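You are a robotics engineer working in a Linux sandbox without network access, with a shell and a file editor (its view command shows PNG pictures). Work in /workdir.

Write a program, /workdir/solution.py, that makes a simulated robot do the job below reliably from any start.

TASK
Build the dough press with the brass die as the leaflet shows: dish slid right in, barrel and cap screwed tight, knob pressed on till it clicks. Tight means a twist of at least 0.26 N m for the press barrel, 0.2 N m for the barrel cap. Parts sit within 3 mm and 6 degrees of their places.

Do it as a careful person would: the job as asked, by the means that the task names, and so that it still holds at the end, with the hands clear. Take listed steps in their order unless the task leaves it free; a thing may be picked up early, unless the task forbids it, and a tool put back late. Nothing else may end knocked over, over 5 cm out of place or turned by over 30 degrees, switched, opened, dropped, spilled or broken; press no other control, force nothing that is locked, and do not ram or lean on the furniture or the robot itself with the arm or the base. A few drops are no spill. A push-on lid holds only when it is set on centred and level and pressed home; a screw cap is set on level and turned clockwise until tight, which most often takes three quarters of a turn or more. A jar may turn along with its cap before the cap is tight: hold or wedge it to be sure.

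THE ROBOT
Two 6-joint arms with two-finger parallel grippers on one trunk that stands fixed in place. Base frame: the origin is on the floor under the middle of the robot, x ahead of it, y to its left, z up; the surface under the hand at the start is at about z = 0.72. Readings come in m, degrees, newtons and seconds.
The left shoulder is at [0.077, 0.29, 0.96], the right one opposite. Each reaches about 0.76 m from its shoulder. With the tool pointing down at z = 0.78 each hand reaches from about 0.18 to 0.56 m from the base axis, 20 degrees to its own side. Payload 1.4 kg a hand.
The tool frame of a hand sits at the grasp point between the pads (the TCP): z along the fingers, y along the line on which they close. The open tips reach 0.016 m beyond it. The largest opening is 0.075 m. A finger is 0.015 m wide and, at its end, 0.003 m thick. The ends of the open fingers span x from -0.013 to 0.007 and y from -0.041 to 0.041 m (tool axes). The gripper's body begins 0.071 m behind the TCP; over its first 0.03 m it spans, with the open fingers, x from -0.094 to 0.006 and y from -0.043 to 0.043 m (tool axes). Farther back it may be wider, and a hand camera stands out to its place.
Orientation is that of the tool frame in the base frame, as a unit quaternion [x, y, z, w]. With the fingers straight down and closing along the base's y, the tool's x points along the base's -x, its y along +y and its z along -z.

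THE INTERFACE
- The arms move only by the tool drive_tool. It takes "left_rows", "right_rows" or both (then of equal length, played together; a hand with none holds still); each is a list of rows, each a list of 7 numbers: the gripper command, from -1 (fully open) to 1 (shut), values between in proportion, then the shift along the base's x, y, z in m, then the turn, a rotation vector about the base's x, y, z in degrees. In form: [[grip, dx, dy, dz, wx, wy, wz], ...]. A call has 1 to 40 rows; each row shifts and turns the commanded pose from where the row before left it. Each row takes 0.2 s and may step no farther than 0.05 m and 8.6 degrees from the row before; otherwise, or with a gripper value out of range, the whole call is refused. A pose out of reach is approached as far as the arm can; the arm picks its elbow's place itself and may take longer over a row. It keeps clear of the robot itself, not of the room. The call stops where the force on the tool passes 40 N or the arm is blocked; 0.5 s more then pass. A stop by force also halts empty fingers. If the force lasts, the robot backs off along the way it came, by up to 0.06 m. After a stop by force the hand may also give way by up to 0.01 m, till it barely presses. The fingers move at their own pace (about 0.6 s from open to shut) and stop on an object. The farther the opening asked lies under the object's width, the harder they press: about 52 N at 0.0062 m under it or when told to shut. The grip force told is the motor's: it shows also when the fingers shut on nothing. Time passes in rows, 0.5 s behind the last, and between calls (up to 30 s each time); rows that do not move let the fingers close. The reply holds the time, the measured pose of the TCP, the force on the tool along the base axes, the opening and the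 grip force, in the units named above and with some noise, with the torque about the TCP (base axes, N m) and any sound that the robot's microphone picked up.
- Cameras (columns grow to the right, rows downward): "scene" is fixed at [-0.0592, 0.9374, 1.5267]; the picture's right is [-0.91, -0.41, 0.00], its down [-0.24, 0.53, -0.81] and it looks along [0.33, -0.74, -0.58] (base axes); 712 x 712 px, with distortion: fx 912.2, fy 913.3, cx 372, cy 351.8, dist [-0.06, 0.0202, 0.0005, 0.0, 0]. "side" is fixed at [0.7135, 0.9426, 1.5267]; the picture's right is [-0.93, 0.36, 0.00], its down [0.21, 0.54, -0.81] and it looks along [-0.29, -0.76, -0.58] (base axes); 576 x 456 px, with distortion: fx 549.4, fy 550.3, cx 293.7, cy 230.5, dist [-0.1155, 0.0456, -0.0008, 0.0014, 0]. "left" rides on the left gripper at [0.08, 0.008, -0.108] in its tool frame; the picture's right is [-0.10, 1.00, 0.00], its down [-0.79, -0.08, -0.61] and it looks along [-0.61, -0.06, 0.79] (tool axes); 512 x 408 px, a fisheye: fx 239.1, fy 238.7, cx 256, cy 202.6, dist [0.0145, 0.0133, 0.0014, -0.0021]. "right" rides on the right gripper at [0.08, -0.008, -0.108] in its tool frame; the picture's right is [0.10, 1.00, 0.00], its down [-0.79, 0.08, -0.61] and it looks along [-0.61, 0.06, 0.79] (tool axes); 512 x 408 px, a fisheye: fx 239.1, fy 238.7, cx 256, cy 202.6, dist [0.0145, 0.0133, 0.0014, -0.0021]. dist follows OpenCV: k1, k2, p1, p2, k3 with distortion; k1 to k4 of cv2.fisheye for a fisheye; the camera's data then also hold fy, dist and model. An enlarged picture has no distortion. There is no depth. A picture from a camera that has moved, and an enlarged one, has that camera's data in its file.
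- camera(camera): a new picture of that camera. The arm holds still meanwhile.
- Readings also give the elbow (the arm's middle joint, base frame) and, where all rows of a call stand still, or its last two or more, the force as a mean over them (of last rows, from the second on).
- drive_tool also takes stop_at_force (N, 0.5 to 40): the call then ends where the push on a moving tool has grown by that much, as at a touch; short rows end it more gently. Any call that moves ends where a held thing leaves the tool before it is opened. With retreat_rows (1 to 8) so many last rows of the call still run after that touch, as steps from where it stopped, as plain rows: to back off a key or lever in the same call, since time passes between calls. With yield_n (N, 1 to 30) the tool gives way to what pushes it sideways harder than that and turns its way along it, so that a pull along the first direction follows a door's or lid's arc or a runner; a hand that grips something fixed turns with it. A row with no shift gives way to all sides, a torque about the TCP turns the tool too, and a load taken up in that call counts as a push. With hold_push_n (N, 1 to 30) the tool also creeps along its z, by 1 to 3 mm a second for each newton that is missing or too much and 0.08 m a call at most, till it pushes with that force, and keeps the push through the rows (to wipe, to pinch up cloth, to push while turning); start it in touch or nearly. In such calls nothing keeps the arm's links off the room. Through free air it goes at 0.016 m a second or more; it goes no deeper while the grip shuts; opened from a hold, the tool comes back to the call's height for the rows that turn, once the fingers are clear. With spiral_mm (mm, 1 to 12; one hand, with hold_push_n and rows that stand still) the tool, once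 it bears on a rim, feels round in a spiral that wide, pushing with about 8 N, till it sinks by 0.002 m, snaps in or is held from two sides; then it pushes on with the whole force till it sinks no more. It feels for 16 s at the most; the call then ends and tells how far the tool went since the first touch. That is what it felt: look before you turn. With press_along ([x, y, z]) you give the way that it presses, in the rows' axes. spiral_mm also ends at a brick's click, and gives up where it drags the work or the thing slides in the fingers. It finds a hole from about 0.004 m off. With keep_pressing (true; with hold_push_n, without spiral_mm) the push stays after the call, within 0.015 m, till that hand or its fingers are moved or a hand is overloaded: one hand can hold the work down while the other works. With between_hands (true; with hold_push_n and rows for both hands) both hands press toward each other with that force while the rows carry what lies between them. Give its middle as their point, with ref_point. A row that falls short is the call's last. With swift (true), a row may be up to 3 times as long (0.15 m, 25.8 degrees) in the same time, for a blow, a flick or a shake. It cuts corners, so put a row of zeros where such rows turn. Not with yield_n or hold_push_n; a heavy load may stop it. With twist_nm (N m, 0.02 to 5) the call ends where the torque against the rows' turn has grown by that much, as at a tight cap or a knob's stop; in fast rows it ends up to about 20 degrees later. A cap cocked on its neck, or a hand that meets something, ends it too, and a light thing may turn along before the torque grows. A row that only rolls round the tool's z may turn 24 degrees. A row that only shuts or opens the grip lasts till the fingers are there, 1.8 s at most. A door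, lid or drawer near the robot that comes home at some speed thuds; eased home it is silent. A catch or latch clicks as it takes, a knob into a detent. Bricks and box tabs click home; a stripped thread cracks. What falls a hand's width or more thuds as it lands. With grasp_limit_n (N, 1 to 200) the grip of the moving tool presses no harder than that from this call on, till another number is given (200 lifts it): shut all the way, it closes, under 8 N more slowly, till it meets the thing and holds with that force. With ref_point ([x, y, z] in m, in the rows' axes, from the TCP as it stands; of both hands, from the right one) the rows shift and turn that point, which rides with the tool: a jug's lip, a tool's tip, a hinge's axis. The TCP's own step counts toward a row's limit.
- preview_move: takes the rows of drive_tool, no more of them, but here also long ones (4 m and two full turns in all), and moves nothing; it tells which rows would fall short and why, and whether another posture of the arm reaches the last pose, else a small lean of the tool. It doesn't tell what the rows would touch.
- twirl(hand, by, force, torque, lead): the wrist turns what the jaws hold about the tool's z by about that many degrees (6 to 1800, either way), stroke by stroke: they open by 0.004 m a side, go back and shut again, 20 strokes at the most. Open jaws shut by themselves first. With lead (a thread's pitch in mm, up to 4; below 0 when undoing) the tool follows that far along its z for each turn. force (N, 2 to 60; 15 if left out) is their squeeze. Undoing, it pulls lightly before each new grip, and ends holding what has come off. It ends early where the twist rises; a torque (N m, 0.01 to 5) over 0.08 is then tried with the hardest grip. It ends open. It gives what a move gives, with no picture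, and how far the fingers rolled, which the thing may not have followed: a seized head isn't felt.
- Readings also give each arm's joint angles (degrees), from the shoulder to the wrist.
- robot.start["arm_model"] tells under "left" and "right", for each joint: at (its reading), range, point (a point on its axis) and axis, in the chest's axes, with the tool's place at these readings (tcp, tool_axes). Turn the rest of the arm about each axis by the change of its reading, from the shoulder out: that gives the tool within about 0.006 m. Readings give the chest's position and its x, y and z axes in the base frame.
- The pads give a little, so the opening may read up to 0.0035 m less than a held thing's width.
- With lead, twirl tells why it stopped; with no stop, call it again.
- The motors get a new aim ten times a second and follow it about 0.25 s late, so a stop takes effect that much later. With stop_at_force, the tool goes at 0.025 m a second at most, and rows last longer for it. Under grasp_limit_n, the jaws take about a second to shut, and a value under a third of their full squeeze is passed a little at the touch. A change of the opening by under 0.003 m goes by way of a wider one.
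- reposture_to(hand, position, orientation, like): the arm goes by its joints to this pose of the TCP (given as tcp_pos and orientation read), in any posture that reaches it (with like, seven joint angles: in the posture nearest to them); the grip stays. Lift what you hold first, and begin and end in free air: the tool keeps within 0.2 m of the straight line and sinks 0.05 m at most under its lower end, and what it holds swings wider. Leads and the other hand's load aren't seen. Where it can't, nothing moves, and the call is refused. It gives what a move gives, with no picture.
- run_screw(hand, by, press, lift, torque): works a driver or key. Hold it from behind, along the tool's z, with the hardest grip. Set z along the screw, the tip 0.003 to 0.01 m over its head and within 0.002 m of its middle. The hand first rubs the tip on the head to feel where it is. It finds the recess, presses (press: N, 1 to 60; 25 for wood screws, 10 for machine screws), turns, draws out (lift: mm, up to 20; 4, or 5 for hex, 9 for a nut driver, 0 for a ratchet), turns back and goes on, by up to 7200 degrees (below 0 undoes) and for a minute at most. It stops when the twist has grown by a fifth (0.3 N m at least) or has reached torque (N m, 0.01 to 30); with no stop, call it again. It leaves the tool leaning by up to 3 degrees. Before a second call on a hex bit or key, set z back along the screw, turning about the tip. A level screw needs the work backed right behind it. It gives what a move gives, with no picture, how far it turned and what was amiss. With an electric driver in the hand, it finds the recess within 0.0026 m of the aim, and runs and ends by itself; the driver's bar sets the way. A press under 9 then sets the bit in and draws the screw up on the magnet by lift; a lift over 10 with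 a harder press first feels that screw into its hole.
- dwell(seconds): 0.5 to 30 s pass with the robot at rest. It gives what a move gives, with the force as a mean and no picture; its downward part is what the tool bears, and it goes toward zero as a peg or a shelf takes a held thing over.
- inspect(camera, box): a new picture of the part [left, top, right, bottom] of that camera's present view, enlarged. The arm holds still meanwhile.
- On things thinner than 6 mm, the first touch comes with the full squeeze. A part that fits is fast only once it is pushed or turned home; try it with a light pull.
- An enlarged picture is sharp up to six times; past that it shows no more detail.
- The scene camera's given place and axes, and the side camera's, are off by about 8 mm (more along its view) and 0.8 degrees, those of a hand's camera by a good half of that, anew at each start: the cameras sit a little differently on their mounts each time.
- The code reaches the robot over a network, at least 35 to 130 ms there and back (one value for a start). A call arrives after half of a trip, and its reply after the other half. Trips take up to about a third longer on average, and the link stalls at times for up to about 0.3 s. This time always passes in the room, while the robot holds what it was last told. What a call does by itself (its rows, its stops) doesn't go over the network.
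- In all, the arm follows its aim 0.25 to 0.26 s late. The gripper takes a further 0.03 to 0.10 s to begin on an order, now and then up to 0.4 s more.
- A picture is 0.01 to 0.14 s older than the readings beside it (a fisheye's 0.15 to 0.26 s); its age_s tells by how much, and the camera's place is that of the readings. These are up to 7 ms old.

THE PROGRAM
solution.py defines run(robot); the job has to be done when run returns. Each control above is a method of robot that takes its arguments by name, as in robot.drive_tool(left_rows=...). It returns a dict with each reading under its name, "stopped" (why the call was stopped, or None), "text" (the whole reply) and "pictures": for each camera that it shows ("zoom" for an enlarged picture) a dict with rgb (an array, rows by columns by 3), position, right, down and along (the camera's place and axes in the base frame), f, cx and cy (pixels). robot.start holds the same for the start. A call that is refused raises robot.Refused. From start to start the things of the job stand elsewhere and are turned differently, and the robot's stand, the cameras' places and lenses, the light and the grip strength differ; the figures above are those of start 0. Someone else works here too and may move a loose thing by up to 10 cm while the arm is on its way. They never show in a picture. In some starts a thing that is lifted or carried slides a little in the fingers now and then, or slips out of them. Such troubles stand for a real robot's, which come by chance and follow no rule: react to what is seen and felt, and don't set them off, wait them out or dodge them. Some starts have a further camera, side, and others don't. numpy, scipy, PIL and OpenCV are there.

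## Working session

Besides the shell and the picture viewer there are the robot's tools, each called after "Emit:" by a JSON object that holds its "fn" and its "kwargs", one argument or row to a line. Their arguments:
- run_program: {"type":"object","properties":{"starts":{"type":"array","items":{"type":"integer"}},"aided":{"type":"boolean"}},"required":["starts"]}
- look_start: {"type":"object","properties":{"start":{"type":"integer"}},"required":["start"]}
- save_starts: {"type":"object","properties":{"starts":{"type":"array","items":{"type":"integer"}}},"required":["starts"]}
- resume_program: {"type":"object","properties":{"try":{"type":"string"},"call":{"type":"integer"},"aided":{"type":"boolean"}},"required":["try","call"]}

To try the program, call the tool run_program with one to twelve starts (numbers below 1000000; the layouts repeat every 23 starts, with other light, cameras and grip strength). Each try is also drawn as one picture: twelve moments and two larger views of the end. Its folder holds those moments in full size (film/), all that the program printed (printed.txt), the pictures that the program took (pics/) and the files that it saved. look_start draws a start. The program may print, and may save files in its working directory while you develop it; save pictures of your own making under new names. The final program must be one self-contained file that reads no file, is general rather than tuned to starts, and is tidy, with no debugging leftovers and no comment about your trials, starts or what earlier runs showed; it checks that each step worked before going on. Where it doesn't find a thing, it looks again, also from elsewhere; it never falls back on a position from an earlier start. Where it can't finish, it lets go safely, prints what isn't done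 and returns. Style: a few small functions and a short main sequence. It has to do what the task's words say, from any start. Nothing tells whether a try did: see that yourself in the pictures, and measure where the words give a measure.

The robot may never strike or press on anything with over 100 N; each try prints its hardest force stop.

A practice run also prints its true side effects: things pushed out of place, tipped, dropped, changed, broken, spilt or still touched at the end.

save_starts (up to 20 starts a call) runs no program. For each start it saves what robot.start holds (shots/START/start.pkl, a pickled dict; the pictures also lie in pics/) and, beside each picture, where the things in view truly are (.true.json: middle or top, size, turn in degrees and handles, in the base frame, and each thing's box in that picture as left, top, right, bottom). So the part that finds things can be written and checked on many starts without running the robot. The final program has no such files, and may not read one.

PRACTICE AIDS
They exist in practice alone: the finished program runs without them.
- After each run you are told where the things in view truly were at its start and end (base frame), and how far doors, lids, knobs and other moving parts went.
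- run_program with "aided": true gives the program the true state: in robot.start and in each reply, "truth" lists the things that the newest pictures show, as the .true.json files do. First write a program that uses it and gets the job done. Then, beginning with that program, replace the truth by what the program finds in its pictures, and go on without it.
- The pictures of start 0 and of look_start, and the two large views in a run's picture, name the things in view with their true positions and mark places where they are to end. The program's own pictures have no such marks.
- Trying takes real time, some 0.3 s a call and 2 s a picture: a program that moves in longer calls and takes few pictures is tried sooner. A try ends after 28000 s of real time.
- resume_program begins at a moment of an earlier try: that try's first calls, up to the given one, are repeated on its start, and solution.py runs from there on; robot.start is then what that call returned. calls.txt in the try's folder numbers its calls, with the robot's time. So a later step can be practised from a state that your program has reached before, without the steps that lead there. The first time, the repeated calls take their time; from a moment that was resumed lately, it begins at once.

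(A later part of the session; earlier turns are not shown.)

View /workdir/v/a.png

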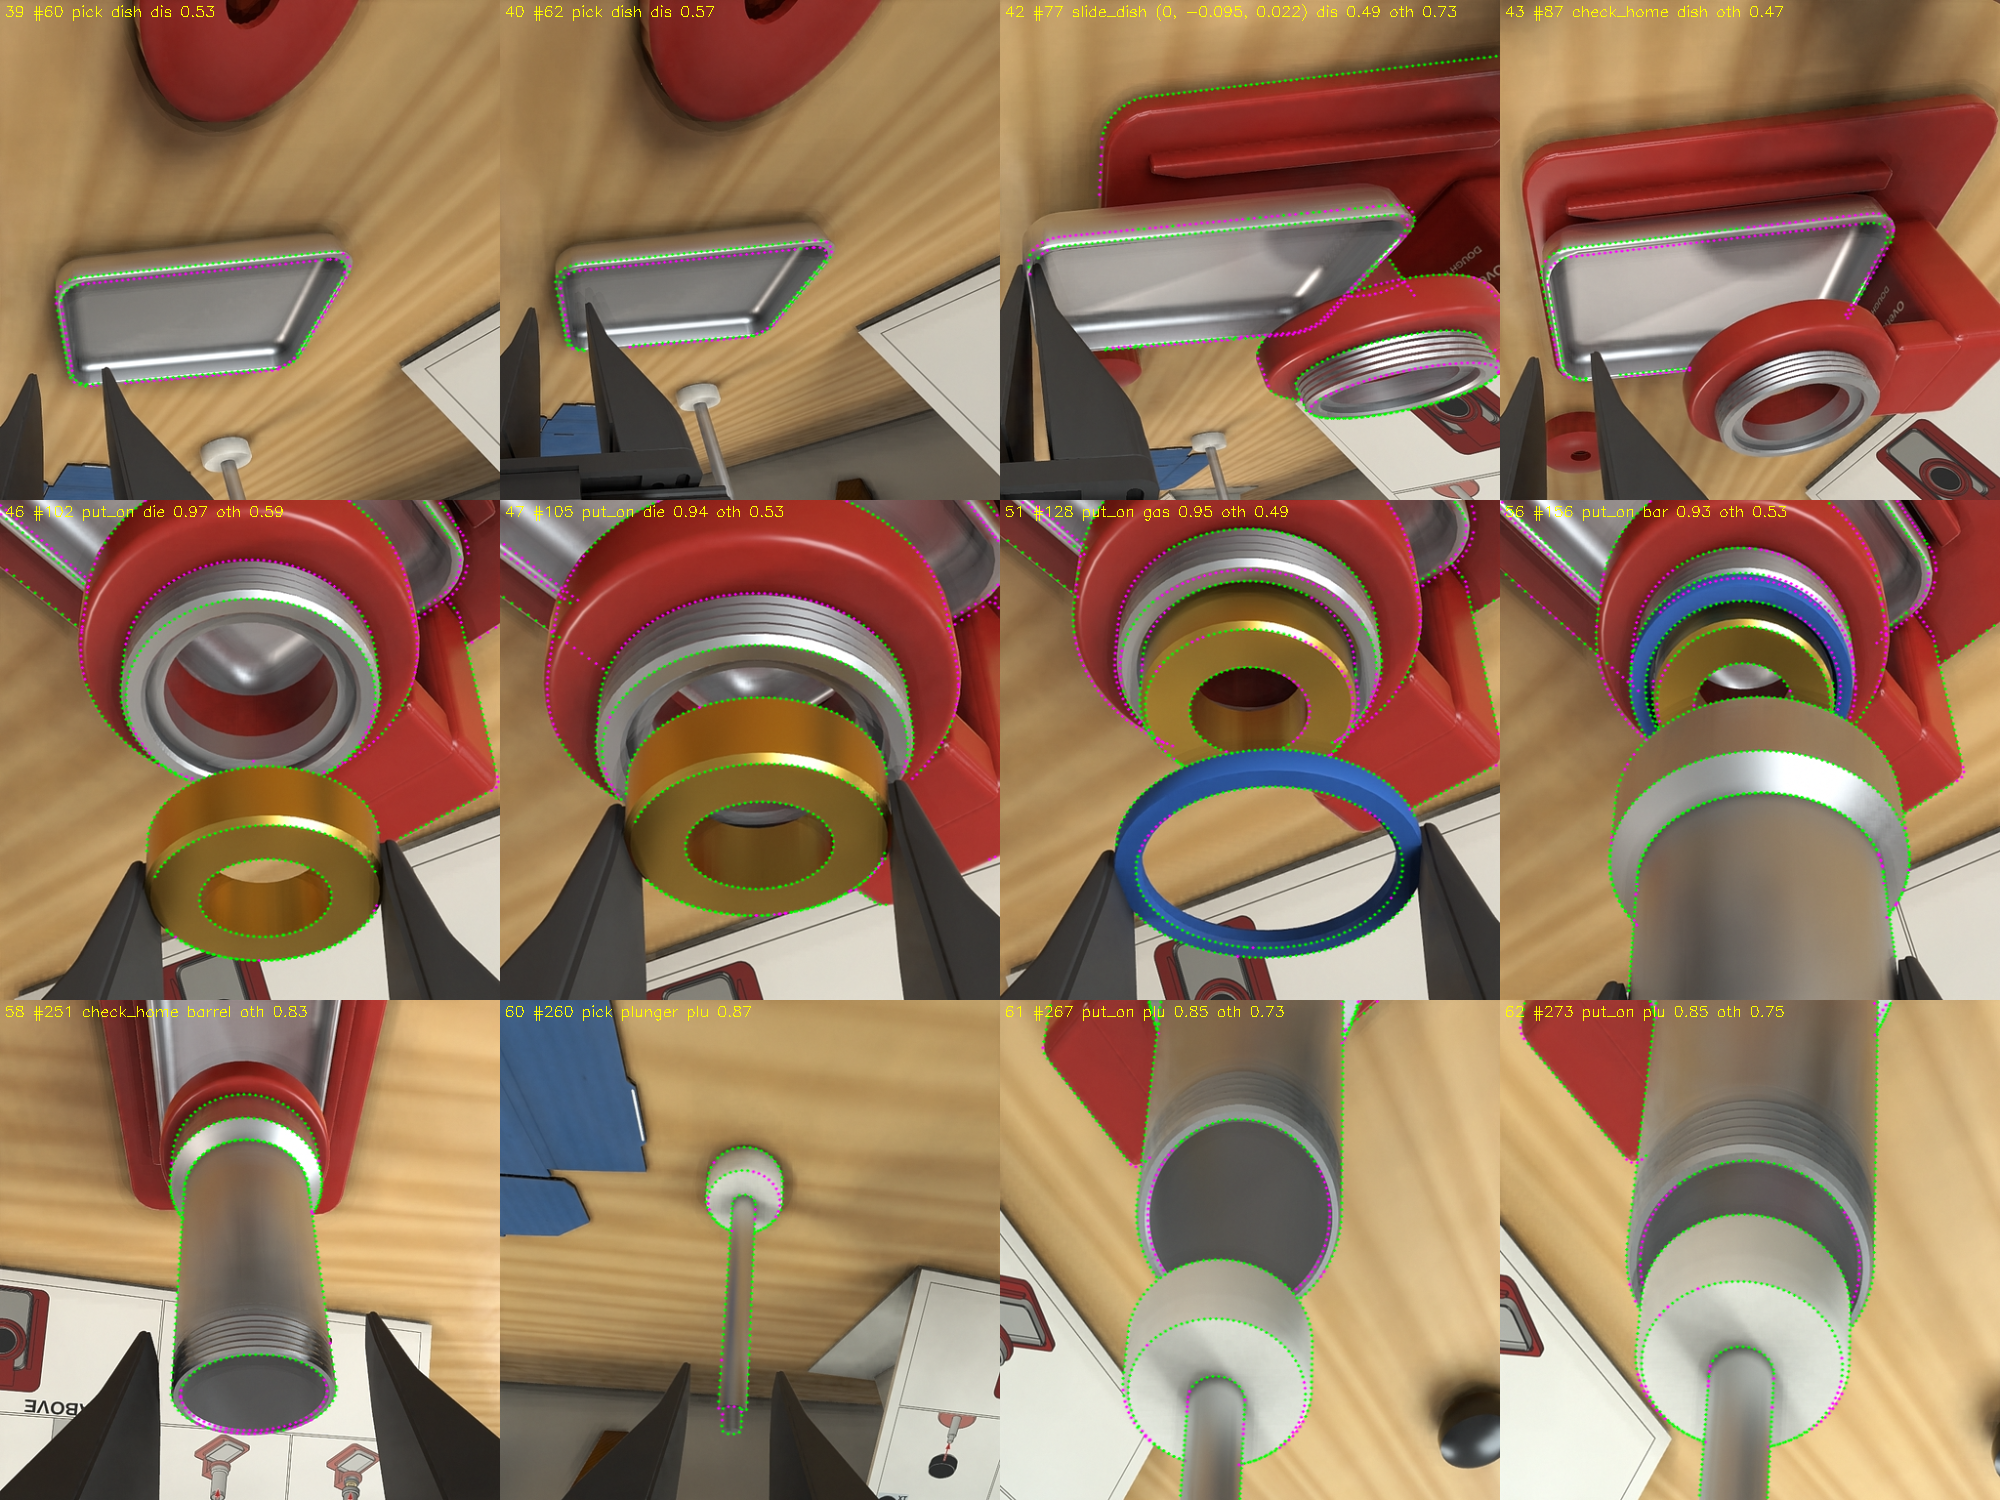

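```bash
cd /workdir && cat build.sh && cat src/1_geometry.py src/2_parts.py
```

```text
#!/bin/bash
# ./build.sh            -> final program;  ./build.sh dev/exp.py -> with debugging wrapper and that experiment
cd /workdir
if [ -z "$1" ]; then cat src/[1-9]_*.py > solution.py; else cat src/[1-9]_*.py dev/dbg.py "$@" > solution.py; fi
python3 -m py_compile solution.py && wc -l solution.py
"""Builds the dough press: dish, brass die, gasket, barrel, plunger, cap and knob, in that order.

The arms' readings are a few degrees off, so each arm is first calibrated by looking at the stand
and at its own fingertips. Every part is then measured in the hand camera before it is gripped, while
it is held over its place, and after it has been let go. Poses are 4 x 4 matrices in metres; shapes
are written in millimetres, with z counted from a thing's underside.
"""
from dataclasses import dataclass
from itertools import islice, product

import cv2
import numpy as np
from numpy.linalg import inv, norm
from scipy.ndimage import gaussian_filter1d
from scipy.optimize import least_squares
from scipy.spatial.transform import Rotation

MM = 0.001
TABLE = 0.72
UP = np.array([0.0, 0.0, 1.0])


class Trouble(Exception):
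    """A step did not work."""


# ---------------------------------------------------------------- geometry

def turn(vector):
    return Rotation.from_rotvec(vector).as_matrix()


def spin(degrees):
    return turn(UP * np.radians(degrees))


def frame(position=(0, 0, 0), rotation=np.eye(3)):
    pose = np.eye(4)
    pose[:3, :3], pose[:3, 3] = rotation, position
    return pose


def apply(pose, points):
    return points @ pose[:3, :3].T + pose[:3, 3]


def shifted(pose, shift):
    return frame(pose[:3, 3] + shift, pose[:3, :3])


def nudged(pose, step):
    """The pose shifted by step[:3] and turned about its own origin by step[3:]."""
    return frame(pose[:3, 3] + step[:3], turn(step[3:]) @ pose[:3, :3])


def offset(pose, base):
    """The step that nudges base to pose."""
    return np.r_[pose[:3, 3] - base[:3, 3], Rotation.from_matrix(pose[:3, :3] @ base[:3, :3].T).as_rotvec()]


def swung(pose, point, rotation):
    return frame(point - rotation @ point, rotation) @ pose


def heading(vector):
    return np.degrees(np.arctan2(vector[1], vector[0]))


def tilt(pose):
    return np.degrees(np.arccos(min(pose[2, 2], 1)))


def unit(vector):
    return vector / norm(vector)


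def ramp(value, low, high):
    return np.clip((value - low) / (high - low), 0, 1)


def tool(yaw, lean):
    """Fingers pointing down, leaned forward towards the heading yaw, closing on a level line."""
    return spin(yaw) @ turn([0, -np.radians(lean), 0]) @ np.diag([-1.0, 1.0, -1.0])


def along(path, pace, turning=6):
    """Poses along the path, at most pace metres and turning degrees apart."""
    poses = path[:1]
    for start, goal in zip(path, path[1:]):
        step = offset(goal, start)
        count = int(np.ceil(max(norm(step[:3]) / pace, np.degrees(norm(step[3:])) / turning) - 1e-6))
        poses += [nudged(start, step * (k + 1) / count) for k in range(count)]
    return poses


def lathe(*profile, size=(0, 0), y=0, count=72):
    """Points on level circles (radius, z); size stretches them into rounded rectangles."""
    angles = (np.arange(count) + 0.5) * 2 * np.pi / count
    ring = np.c_[np.cos(angles), np.sin(angles), np.zeros(count)]
    return np.vstack([ring * r + np.sign(ring) * [*size, 0] + [0, y, z] for r, z in profile]) * MM


def solid(radius, bottom, top, size=(0, 0), x=0, y=0):
    """An upright cylinder, or with size an upright box with rounded corners."""
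    return np.array([x, y, (bottom + top) / 2, *size, (top - bottom) / 2, radius]) * MM


def surface(part):
    """Points on a solid's side."""
    x, y, z, *size, half, radius = part / MM
    rings = [lathe((radius, z + k * half), size=size, y=y, count=16) + [x * MM, 0, 0] for k in (-1, 0, 1)]
    return np.vstack([ring + k * (np.roll(ring, 1, 0) - ring) for ring in rings for k in (0, 0.33, 0.67)])


def distance(points, pose, solids):
    """How far each point lies outside the solids, which stand at pose."""
    solids = np.array(solids)
    out = abs(apply(inv(pose), points)[..., None, :] - solids[:, :3]) - solids[:, 3:6]
    side, end = norm(out[..., :2].clip(0), axis=-1) - solids[:, 6], out[..., 2]
    return (np.hypot(side.clip(0), end.clip(0)) + np.maximum(side, end).clip(None, 0)).min(-1)


# ---------------------------------------------------------------- the things

@dataclass
class Thing:
    solids: list            # its bulk
    edges: list             # (points, colour): outlines that show more of the colour inside than outside
    patches: list = ()      # (points, colour): what it shows from afar
    yaws: range = range(1)  # the turns in which it looks different
    width: float = 0        # between the pads
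    tip: float = 0          # height of the fingertips when it is gripped
    squeeze: float = 50
    rim: float = 0          # height over the table at which it meets the press,
    rest: float = 0         # at which it lies loose on it,
    seat: float = 0         # and at which it ends


def patch(colour, *profile):
    return lathe(*profile, count=16), colour


def rows(colour, across, *profile):
    return np.array([(x, y, z) for y in across for x, z in profile]) * MM, colour


NECK = np.array([0, 5 * MM, 0])
PLATE, PAN = (46, 66), (25.5, 50.5)
THINGS = {
    'stand': Thing(
        [solid(14, 0, 12, PLATE), solid(3, 12, 20, (0, 52), 41.5, -11), solid(3, 12, 20, (0, 52), -41.5, -11),
         solid(3, 12, 73, (18.5, 8), y=61), solid(3, 62, 73, (18.5, 25), y=30), solid(33.3, 62, 75, y=5),
         solid(25, 75, 84, y=5)],
        [(lathe((11.5, 0), (14, 2.5), (14, 9.5), (13.3, 11.3), (11.5, 12), size=PLATE), 'red'),
         (lathe((3, 10), (3, 72), size=(18.5, 8), y=61.2), 'red'), (lathe((33.3, 62), (33.3, 74.4), y=5), 'red'),
         (lathe((25, 75.5), (25, 84), (24, 85), y=5), '-red'), (lathe((24, 85), y=5), 'any')],
        [patch('red', (50, 12)), patch('red', (30, 75)), patch('grey', (22, 84)), patch('-red', (112, 12))],
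        range(0, 360, 15)),
    'dish': Thing(
        [solid(12, 0, 18, PAN)], [(lathe((12, 15), (11.5, 17), size=PAN), 'grey'), (lathe((9.8, 17), size=PAN), 'any')],
        [patch('grey', (12, 17), (32, 17)), patch('wood', (72, 14)), patch('wood', (80, 14))],
        range(0, 180, 15), width=2.5, tip=9.5, rim=20, rest=12, seat=12),
    'die': Thing(
        [solid(20, 0, 11)],
        [(lathe((20, 1), (20, 11), (19, 12)), 'brass'), (lathe((19, 12)), 'any'), (lathe((11, 12)), 'any')],
        [patch('brass', (15, 12)), patch('-brass', (27, 8)), patch('wood', (33, 4))],
        width=40, tip=3.5, squeeze=25, rim=85, rest=81.5, seat=81.5),
    'gasket': Thing(
        [solid(25, 0, 4)], [(lathe((25, 0), (25, 4)), 'blue'), (lathe((21.65, 4)), 'any')],
        [patch('blue', (23, 3)), patch('-blue', (13, 3)), patch('-blue', (32, 3))],
        width=50, tip=-0.5, squeeze=20, rim=93.5, rest=85, seat=85),
    'barrel': Thing(
        [solid(29, 0, 15), solid(23.6, 0, 108)],
        [(lathe((29, 15)), 'light'), (lathe((23.65, 19)), '-light'), (lathe((29, 0.3), (29, 15)), 'any'),
         (lathe((23.65, 19), (23.65, 107.5)), 'any'), (lathe((21, 107.7)), '-light')],
        [patch('grey', (26, 17)), patch('grey', (10, 108), (21, 108)), patch('wood', (35, 0)), patch('wood', (44, 0))],
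        width=47.3, tip=45, rim=93.5, rest=82, seat=76),
    'plunger': Thing(
        [solid(19.8, 0, 13), solid(6, 0, 125), solid(4, 0, 135)],
        [(lathe((19.8, 0.6), (19.8, 12.8), (18.6, 14)), 'grey'), (lathe((18.6, 14)), 'any'),
         (lathe((6, 14), (6, 124.5)), 'any'), (lathe((4, 125), (4, 134), (3, 135)), 'any')],
        [patch('grey', (15, 12)), patch('-dark', (15, 12)), patch('wood', (28, 6)), patch('wood', (36, 6))],
        width=12, tip=98, rim=184, rest=93.5, seat=93.5),
    'cap': Thing(
        [solid(27.4, 0, 14.5)],
        [(lathe((27.4, 0), (27.4, 14.5), (20, 16.3)), 'red'), (lathe((27.2, 14.5)), 'any'), (lathe((7, 17)), '-light')],
        [patch('red', (13, 17), (23, 15)), patch('wood', (36, 8))],
        width=55, tip=3, rim=228.5, rest=177, seat=171),
    'knob': Thing(
        [solid(20, 0, 17)],
        [(lathe((19.7, 17.2)), 'grey'), (lathe((20.15, 2), (21, 8.7), (19.7, 17.2), (12, 22.3), (1, 24)), 'dark')],
        [patch('dark', (8, 22), (16, 16)), patch('wood', (30, 12)), patch('wood', (38, 10))],
        width=42, tip=2.5, rim=228.5, rest=224, seat=218.5),
    'noodle die': Thing(
        [solid(20, 0, 11)], [(lathe((20, 1), (20, 11), (19, 12)), 'dark'), (lathe((19, 12)), 'grey')],
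        [patch('dark', (7, 12), (16, 12)), patch('wood', (28, 8)), patch('wood', (36, 6))]),
    'rest': Thing([solid(1, 0, 12, (16, 30))], []),
    'leaflet': Thing(
        [solid(1, 0, 14 * k + 7, (5, 209), x=10 * k + 5) for k in range(19)],
        [rows('grey', (-210, 210), (0, 1), (190, 263))],
        [rows('grey', range(-195, 196, 30), (40, 55), (70, 96)), rows('wood', range(-60, 61, 20), (-20, 0), (-35, 0)),
         rows('grey', range(-60, 61, 20), (15, 21)),
         *(rows('-grey', (225 * side, 235 * side), (20, 28), (40, 55)) for side in (-1, 1))],
        range(-30, 31, 10)),
}
PARTS = ('dish', 'die', 'gasket', 'barrel', 'plunger', 'cap', 'knob')
RAILED = -12.5 * MM     # where the dish's middle ends, along the stand
ROBOT = [solid(1, 0, 890, (300, 455), x=-155), solid(55, 890, 1200, x=60, y=300), solid(55, 890, 1200, x=60, y=-300)]
PAD = np.array([6.3, 0, 16]) * MM   # the pads' lowest corner in the tool frame


def fingertips(opening):
    tip = np.array([[-4.65, 0, 16], [6.3, 0, 16], [6.3, 2.35, 17.2], [6.3, 3.05, 16.5],
                    [-22.9, 0, -6], [6.35, 0, -6], [6.35, 7, -6]]) * MM
    return Thing([], [((tip + [0, opening / 2, 0]) * [1, side, 1], 'dark') for side in (-1, 1)])


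def hand_balls(opening):
    """The gripper and its camera as balls (x, y, z, radius) in the tool frame."""
    balls = [(x, side * (opening / MM / 2 + radius), z, radius)
             for z, back, radius in ((14.5, -5, 1.5), (10, -9, 2), (4, -14, 2.7), (-6, -23, 3.5), (-18, -33, 6),
                                     (-32, -43, 8), (-47, -56, 10), (-64, -94, 12))
             for x in np.linspace(back + radius, 6.3 - radius, 4) for side in (-1, 1)]
    balls += [(x, y, -88, 18) for x in (-76, -44, -12) for y in (-28, 0, 28)]
    balls += [(-43, 0, z, 38) for z in (-125, -165, -205)]
    balls += [(87, 0, -117, 26), (52, 0, -130, 12), (20, 0, -140, 12)]
    return np.array(balls) * MM


def hand_hulls(opening):
    """The corners of each finger and of the gripper's body, which hide things from the camera."""
    finger = np.array([(x, y, z) for z, back, thick in ((17.5, -5, 3), (-6, -23, 7), (-64, -94, 30))
                       for x in (back, 6.5) for y in (0, thick)]) * MM + [0, opening / 2, 0]
    return finger, finger * [1, -1, 1], np.array(list(product((-94, 8), (-62, 62), (-66, -100)))) * MM


def skin(name):
    return np.vstack([surface(part) for part in THINGS[name].solids])
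```

```bash
cd /workdir && cat src/3_vision.py src/4_arm.py
```

```text
# ---------------------------------------------------------------- seeing

def wood_colour(rgb):
    pixels = rgb.reshape(-1, 3).astype(np.float32)
    warm, yellow = -np.diff(np.log(pixels + 4)).T
    return np.median(pixels[(warm > 0.05) & (warm < 0.45) & (yellow > 0.28) & (yellow < 0.9) & (pixels[:, 0] > 70)], 0)


def sample(image, pixels):
    return cv2.remap(image, pixels.astype(np.float32), None, cv2.INTER_LINEAR,
                     borderMode=cv2.BORDER_CONSTANT, borderValue=(np.nan,) * 3)


def project(lens, rays):
    """Pixels of points given in the camera's frame."""
    if lens.get('model') == 'fisheye':
        radius = np.hypot(rays[..., 0], rays[..., 1]) + 1e-9
        angle = np.arctan2(radius, rays[..., 2])
        gain = angle * np.polyval([*lens['dist'][::-1], 1], angle ** 2) / radius
    else:
        gain = 1 / np.maximum(rays[..., 2], 1e-3)
    return rays[..., :2] * gain[..., None] * [lens['f'], lens.get('fy', lens['f'])] + [lens['cx'], lens['cy']]


def camera_pose(picture):
    axes = np.c_[picture['right'], picture['down'], picture['along']]
    return frame(picture['position'], Rotation.from_matrix(axes).as_matrix())


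class View:
    """A picture, its camera's pose, and maps of the parts' colours judged against the table's wood."""

    def __init__(self, picture, pose, wood):
        self.lens, self.pose = picture, pose
        self.rgb = picture['rgb'].astype(np.float32)
        self.clear = np.ones(self.rgb.shape[:2], np.float32)
        smooth = np.log(cv2.GaussianBlur(self.rgb, (0, 0), 0.7) + 4)
        red, green, blue = np.moveaxis(smooth - np.log(wood + 4), -1, 0)
        warm, yellow, light = red - green, green - blue, smooth.max(2) - np.log(wood[0])
        self.maps = {
            'red': ramp(warm, 0.2, 0.45) * ramp(yellow, 0.35, 0.1),
            'grey': ramp(yellow, -0.12, -0.35) * ramp(warm, 0.1, -0.08),
            'blue': ramp(warm + yellow, -1.0, -1.4),
            'brass': ramp(yellow - warm, 0.12, 0.4),
            'dark': ramp(light, -0.55, -1.0),
            'wood': ramp(abs(warm), 0.25, 0.12) * ramp(abs(yellow), 0.3, 0.15) * ramp(light, -1.2, -0.7),
            'light': blue,
            'any': np.zeros_like(light),
        }

    def colour(self, name):
        return 1 - self.maps[name[1:]] if name[0] == '-' else self.maps[name]

    def project(self, points):
        return project(self.lens, (points - self.pose[:3, 3]) @ self.pose[:3, :3])

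    def cover(self, points):
        """Leaves out what lies behind the hull of these points."""
        hull = cv2.convexHull(self.project(points).clip(-3000, 3000).astype(np.int32))
        cv2.fillConvexPoly(self.clear, hull, 0)

    def shows(self, groups, colour):
        """How much of the colour each group of points shows; hidden points count little."""
        image = np.pad(np.where(self.clear > 0, self.colour(colour), 0.25), 1, constant_values=0.25)
        pixels = (self.project(groups) + 1.5).astype(int).clip(0, np.array(image.shape[::-1]) - 1)
        return image[pixels[..., 1], pixels[..., 0]].mean(-1)

    def outline(self, points, pose, solids, spacing=4):
        """What is visible of the points' outline: spots on it, their pixels, and the outward normals."""
        pixels = self.project(apply(pose, points))
        hull = cv2.convexHull(pixels.astype(np.float32), returnPoints=False)[:, 0]
        hull = np.r_[hull, hull[0]]
        sides = np.diff(pixels[hull], axis=0)
        lengths = norm(sides, axis=1)
        run = np.r_[0, np.cumsum(lengths)]
        marks = np.arange(0, run[-1], max(spacing, run[-1] / 300))
        side = np.searchsorted(run, marks, side='right') - 1
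        share = ((marks - run[side]) / lengths[side])[:, None]
        spots = points[hull[side]] * (1 - share) + points[hull[side + 1]] * share
        pixels, normals = self.project(apply(pose, spots)), sides[side, ::-1] * [1, -1] / lengths[side, None]
        seen = sample(self.clear, pixels[None])[0] > 0.5
        if solids:
            steps = np.geomspace(0.01, 0.5, 14)[:, None, None]
            rays = apply(pose, spots) * (1 - steps) + self.pose[:3, 3] * steps
            seen &= distance(rays, pose, solids).min(0) > -0.4 * MM
        return spots[seen], pixels[seen], normals[seen]

    def find_edges(self, colour, pixels, normals, reach):
        """The best edge of the colour within reach along each normal, and how distinct it is."""
        steps = np.arange(-reach - 4, reach + 4.1, 0.5)
        across = pixels[:, None] + steps[:, None] * normals[:, None]
        slope = np.nan_to_num(norm(gaussian_filter1d(sample(self.rgb, across), 1.5, axis=1, order=1), axis=2))
        score = slope / (slope + 8) * (1 - 0.5 * (steps / reach) ** 2) * (abs(steps) <= reach)
        fall = -gaussian_filter1d(sample(self.colour(colour), across), 3, axis=1, order=1, truncate=2.6)
        score *= np.nan_to_num(7.5 * fall).clip(0.5 * (reach < 7), 1)
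        rows, best = np.arange(len(score)), score.argmax(1).clip(4, len(steps) - 5)
        strength = score[rows, best]
        best += slope[rows[:, None], best[:, None] + np.arange(-3, 4)].argmax(1) - 3
        before, peak, after = (slope[rows, best + k] for k in (-1, 0, 1))
        fine = np.clip((before - after) / np.minimum(before - 2 * peak + after, -1e-9), -2, 2) / 4
        return pixels + (steps[best] + fine)[:, None] * normals, strength

    def outlines(self, thing, pose, spacing=4):
        outlines = [(colour, *self.outline(points, pose, thing.solids, spacing)) for points, colour in thing.edges]
        return [outline for outline in outlines if len(outline[1])]

    def snap(self, thing, pose, reach):
        """The pose shifted across the picture to where its outlines suit the colours best."""
        span = np.linspace(-reach, reach, 41)
        shifts = np.array(list(product(span, span)))
        score = -norm(shifts, axis=1) / reach
        for colour, _, pixels, normals in self.outlines(thing, pose, 8):
            soft = cv2.GaussianBlur(self.colour(colour), (0, 0), 2)
            inner, outer = (sample(soft, shifts[:, None] + pixels + side * normals) for side in (-4, 4))
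            score += np.nan_to_num(inner - outer).clip(0, 1).sum(1)
        depth = (apply(pose, thing.edges[0][0].mean(0)) - self.pose[:3, 3]) @ self.pose[:3, 2]
        return shifted(pose, self.pose[:3, :2] @ shifts[score.argmax()] * depth / self.lens['f'])

    def fit(self, thing, guess, doubt, reach=40):
        """Fits a thing's outlines, starting from a guess with a doubt for each shift and turn.

        Returns the pose and the share of the visible outlines that was found there.
        """
        pose, prior = self.snap(thing, guess, reach), np.diag(np.array(doubt, float) ** -2)
        for band in (20, 14, 10, 8, 6, 4, 3, 3):
            found = [(spots, normals, *self.find_edges(colour, pixels, normals, band))
                     for colour, spots, pixels, normals in self.outlines(thing, pose)]
            if not found:
                return guess, 0
            spots, normals, marks, strength = map(np.concatenate, zip(*found))
            trust, scale = np.where(strength > 0.06, np.minimum(strength / 0.25, 1), 0), max(band / 8, 0.4)

            def misses(trial):
                return ((self.project(apply(trial, spots)) - marks) * normals).sum(1)

            for slack in (3, 1, 1, 1):
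                miss = misses(pose)
                slopes = np.array([misses(nudged(pose, 1e-5 * axis)) - miss for axis in np.eye(6)]) / 1e-5
                weighted = slopes * trust / (1 + (miss / scale / slack) ** 2) / (4 * scale) ** 2
                pose = nudged(pose, -np.linalg.solve(weighted @ slopes.T + prior,
                                                     weighted @ miss + prior @ offset(pose, guess)))
        return pose, np.sum((abs(misses(pose)) < 1) & (trust > 0)) / max(len(spots), 60)


# ---------------------------------------------------------------- the arms

OPEN = 0.075
STILL = np.zeros(6)
# An arm's errors: six joint offsets, the camera's shift and turn on its mount, the shoulder's sag.
USUAL_ERRORS = np.r_[np.zeros(12), 0.045]
ERROR_SPREAD = np.r_[0.02, [0.04] * 5, 0.003, 0.003, 0.006, [0.007] * 3, 0.04]


class Arm:
    """One arm. Its poses are true ones; the readings' errors are dealt with in here."""

    def __init__(self, robot, side):
        self.robot, self.side, self.state = robot, side, robot.start
        self.base = np.array([0.06, 0.3 if side == 'left' else -0.3, 0.96])
        self.errors, self.calibrated = USUAL_ERRORS, False
        self.lens = robot.start['pictures'][side]
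        self.mount = inv(self.read()) @ camera_pose(self.lens)
        self.wood = wood_colour(self.lens['rgb'])
        self.opening = OPEN
        self.load, self.hold = None, None   # the held thing's name, and its pose in the tool frame

    def sense(self, name):
        return np.array(self.state[f'{self.side}_{name}'])

    def read(self):
        return frame(self.sense('tcp_pos'), Rotation.from_quat(self.sense('orientation')).as_matrix())

    def posture(self, read):
        """The joints' places and axes for a tool reading, and the slack (in m) to the arm's limits."""
        x, y, z, point = read[:3].T
        wrist = point - 0.1666 * z - 0.0435 * x
        out = unit((wrist - self.base) * [1, 1, 0])
        level = np.array([-out[1], out[0], 0])
        link = unit(z - (z @ level) * level)
        hinge = np.cross(level, link)
        shoulder, forearm_end = self.base + 0.02 * out, wrist - 0.074 * link
        span = forearm_end - shoulder
        stretch = norm(span)
        bend = np.arccos(np.clip((stretch ** 2 + 0.264 ** 2 - 0.2522 ** 2) / (0.528 * stretch), -1, 1))
        rise = np.arctan2(span @ out, span[2]) - bend
        elbow = shoulder + 0.264 * (np.sin(rise) * out + np.cos(rise) * UP)
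        forearm = np.arctan2((forearm_end - elbow) @ out, (forearm_end - elbow)[2])
        pitch = np.degrees(np.pi - np.arctan2(link @ out, -link[2]) - forearm) - 13.8
        roll = np.degrees(np.arctan2(y @ hinge, x @ hinge))
        slack = min(0.512 - stretch, stretch - 0.14, 2 * MM * min(86 - abs(pitch), 114 - abs(roll)))
        return [self.base, shoulder, elbow, forearm_end, wrist, wrist], [UP, level, level, level, hinge, z], slack

    def actual(self, read, errors):
        points, axes, _ = self.posture(read)
        angles = errors[:6].copy()
        angles[1] += errors[12] * (norm((points[4] - self.base)[:2]) - 0.4)
        for point, axis, angle in reversed(list(zip(points, axes, angles))):
            read = swung(read, point, turn(axis * angle))
        return read

    def reading(self, pose, rounds=4):
        """What the arm reads when the tool truly is at the pose."""
        read = pose
        for _ in range(rounds):
            read = nudged(read, offset(pose, self.actual(read, self.errors)))
        return read

    def pose(self):
        return self.actual(self.read(), self.errors)

    def held(self):
        return self.pose() @ self.hold

    def slack(self, pose):
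        return self.posture(self.reading(pose, 1))[2]

    def eye(self, errors):
        return self.mount @ frame(errors[6:9], turn(errors[9:12]))

    def bearing(self, pose):
        return heading(pose[:3, 3] - self.base)

    def balls(self):
        """The hand and what it holds."""
        load = np.pad(apply(self.hold, skin(self.load)), ((0, 0), (0, 1))) if self.load else np.zeros((0, 4))
        return np.vstack([hand_balls(self.opening), load])

    def drive(self, steps, **options):
        """Plays steps (shift, turn) of the readings; tells why it stopped, if it did."""
        grip = 1 if self.load else 1 - 2 * self.opening / OPEN
        rows = [[float(value) for value in (grip, *step[:3], *np.degrees(step[3:]))] for step in steps]
        for first in range(0, len(rows), 40):
            self.state = self.robot.drive_tool(**{f'{self.side}_rows': rows[first:first + 40]}, **options)
            if self.state['stopped']:
                break
        return self.state['stopped']

    def follow(self, poses, **options):
        """Plays the steps from each of the poses to the next."""
        aims = [self.reading(pose) for pose in poses]
        return self.drive([offset(aim, last) for last, aim in zip(aims, aims[1:])] + [STILL] * 2, **options)

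    def move(self, *path, pace=0.012, **options):
        return self.follow(along([self.pose(), *path], pace), **options)

    def settle(self, goal, within=0.7 * MM, tries=4):
        """Takes up what the soft joints fall short by."""
        for _ in range(tries):
            miss = offset(goal, self.pose())
            if norm(miss[:3]) < within and np.degrees(norm(miss[3:])) < 0.6:
                break
            self.move(nudged(self.pose(), 0.8 * miss))

    def push(self, force, rows=5, **options):
        return self.drive([STILL] * rows, hold_push_n=force, press_along=[0, 0, -1], **options)

    def spread(self, opening):
        self.opening, self.load = min(opening, OPEN), None
        self.drive([STILL] * 2)

    def grip(self, name, hold):
        self.load, self.hold = name, hold
        self.drive([STILL] * 3, grasp_limit_n=THINGS[name].squeeze)
        self.opening = float(self.sense('finger_gap'))
        self.check_grip()

    def check_grip(self):
        name, gap = self.load, self.sense('finger_gap') / MM
        if not max(THINGS[name].width - 4, 0.4) < gap < THINGS[name].width + 1.5:
            self.spread(open_for(name))
            raise Trouble(f'the {name} is not between the fingers')

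    def look(self, points=None, margin=0.015, fingers=False):
        """The whole picture, or an enlarged one of the given points; the hand itself is left out."""
        pose = self.pose() @ self.eye(self.errors)
        if points is None:
            picture = self.robot.camera(camera=self.side)['pictures'][self.side]
        else:
            rays = apply(inv(pose), points)
            pixels, size = project(self.lens, rays), np.array(self.lens['rgb'].shape[1::-1])
            half = np.ptp(pixels, axis=0).max() / 2 + margin * self.lens['f'] / norm(rays, axis=1).min()
            half = np.clip(half, 42, size[1] / 2)
            middle = np.clip((pixels.min(0) + pixels.max(0)) / 2, half, size - half)
            box = [int(value) for value in (*(middle - half), *(middle + half))]
            picture = self.robot.inspect(camera=self.side, box=box)['pictures']['zoom']
        view = View(picture, pose, self.wood)
        for hull in () if fingers else hand_hulls(float(self.sense('finger_gap'))):
            view.cover(apply(self.pose(), hull))
        return view


def open_for(name):
    return min((THINGS[name].width + 22) * MM, OPEN)
```

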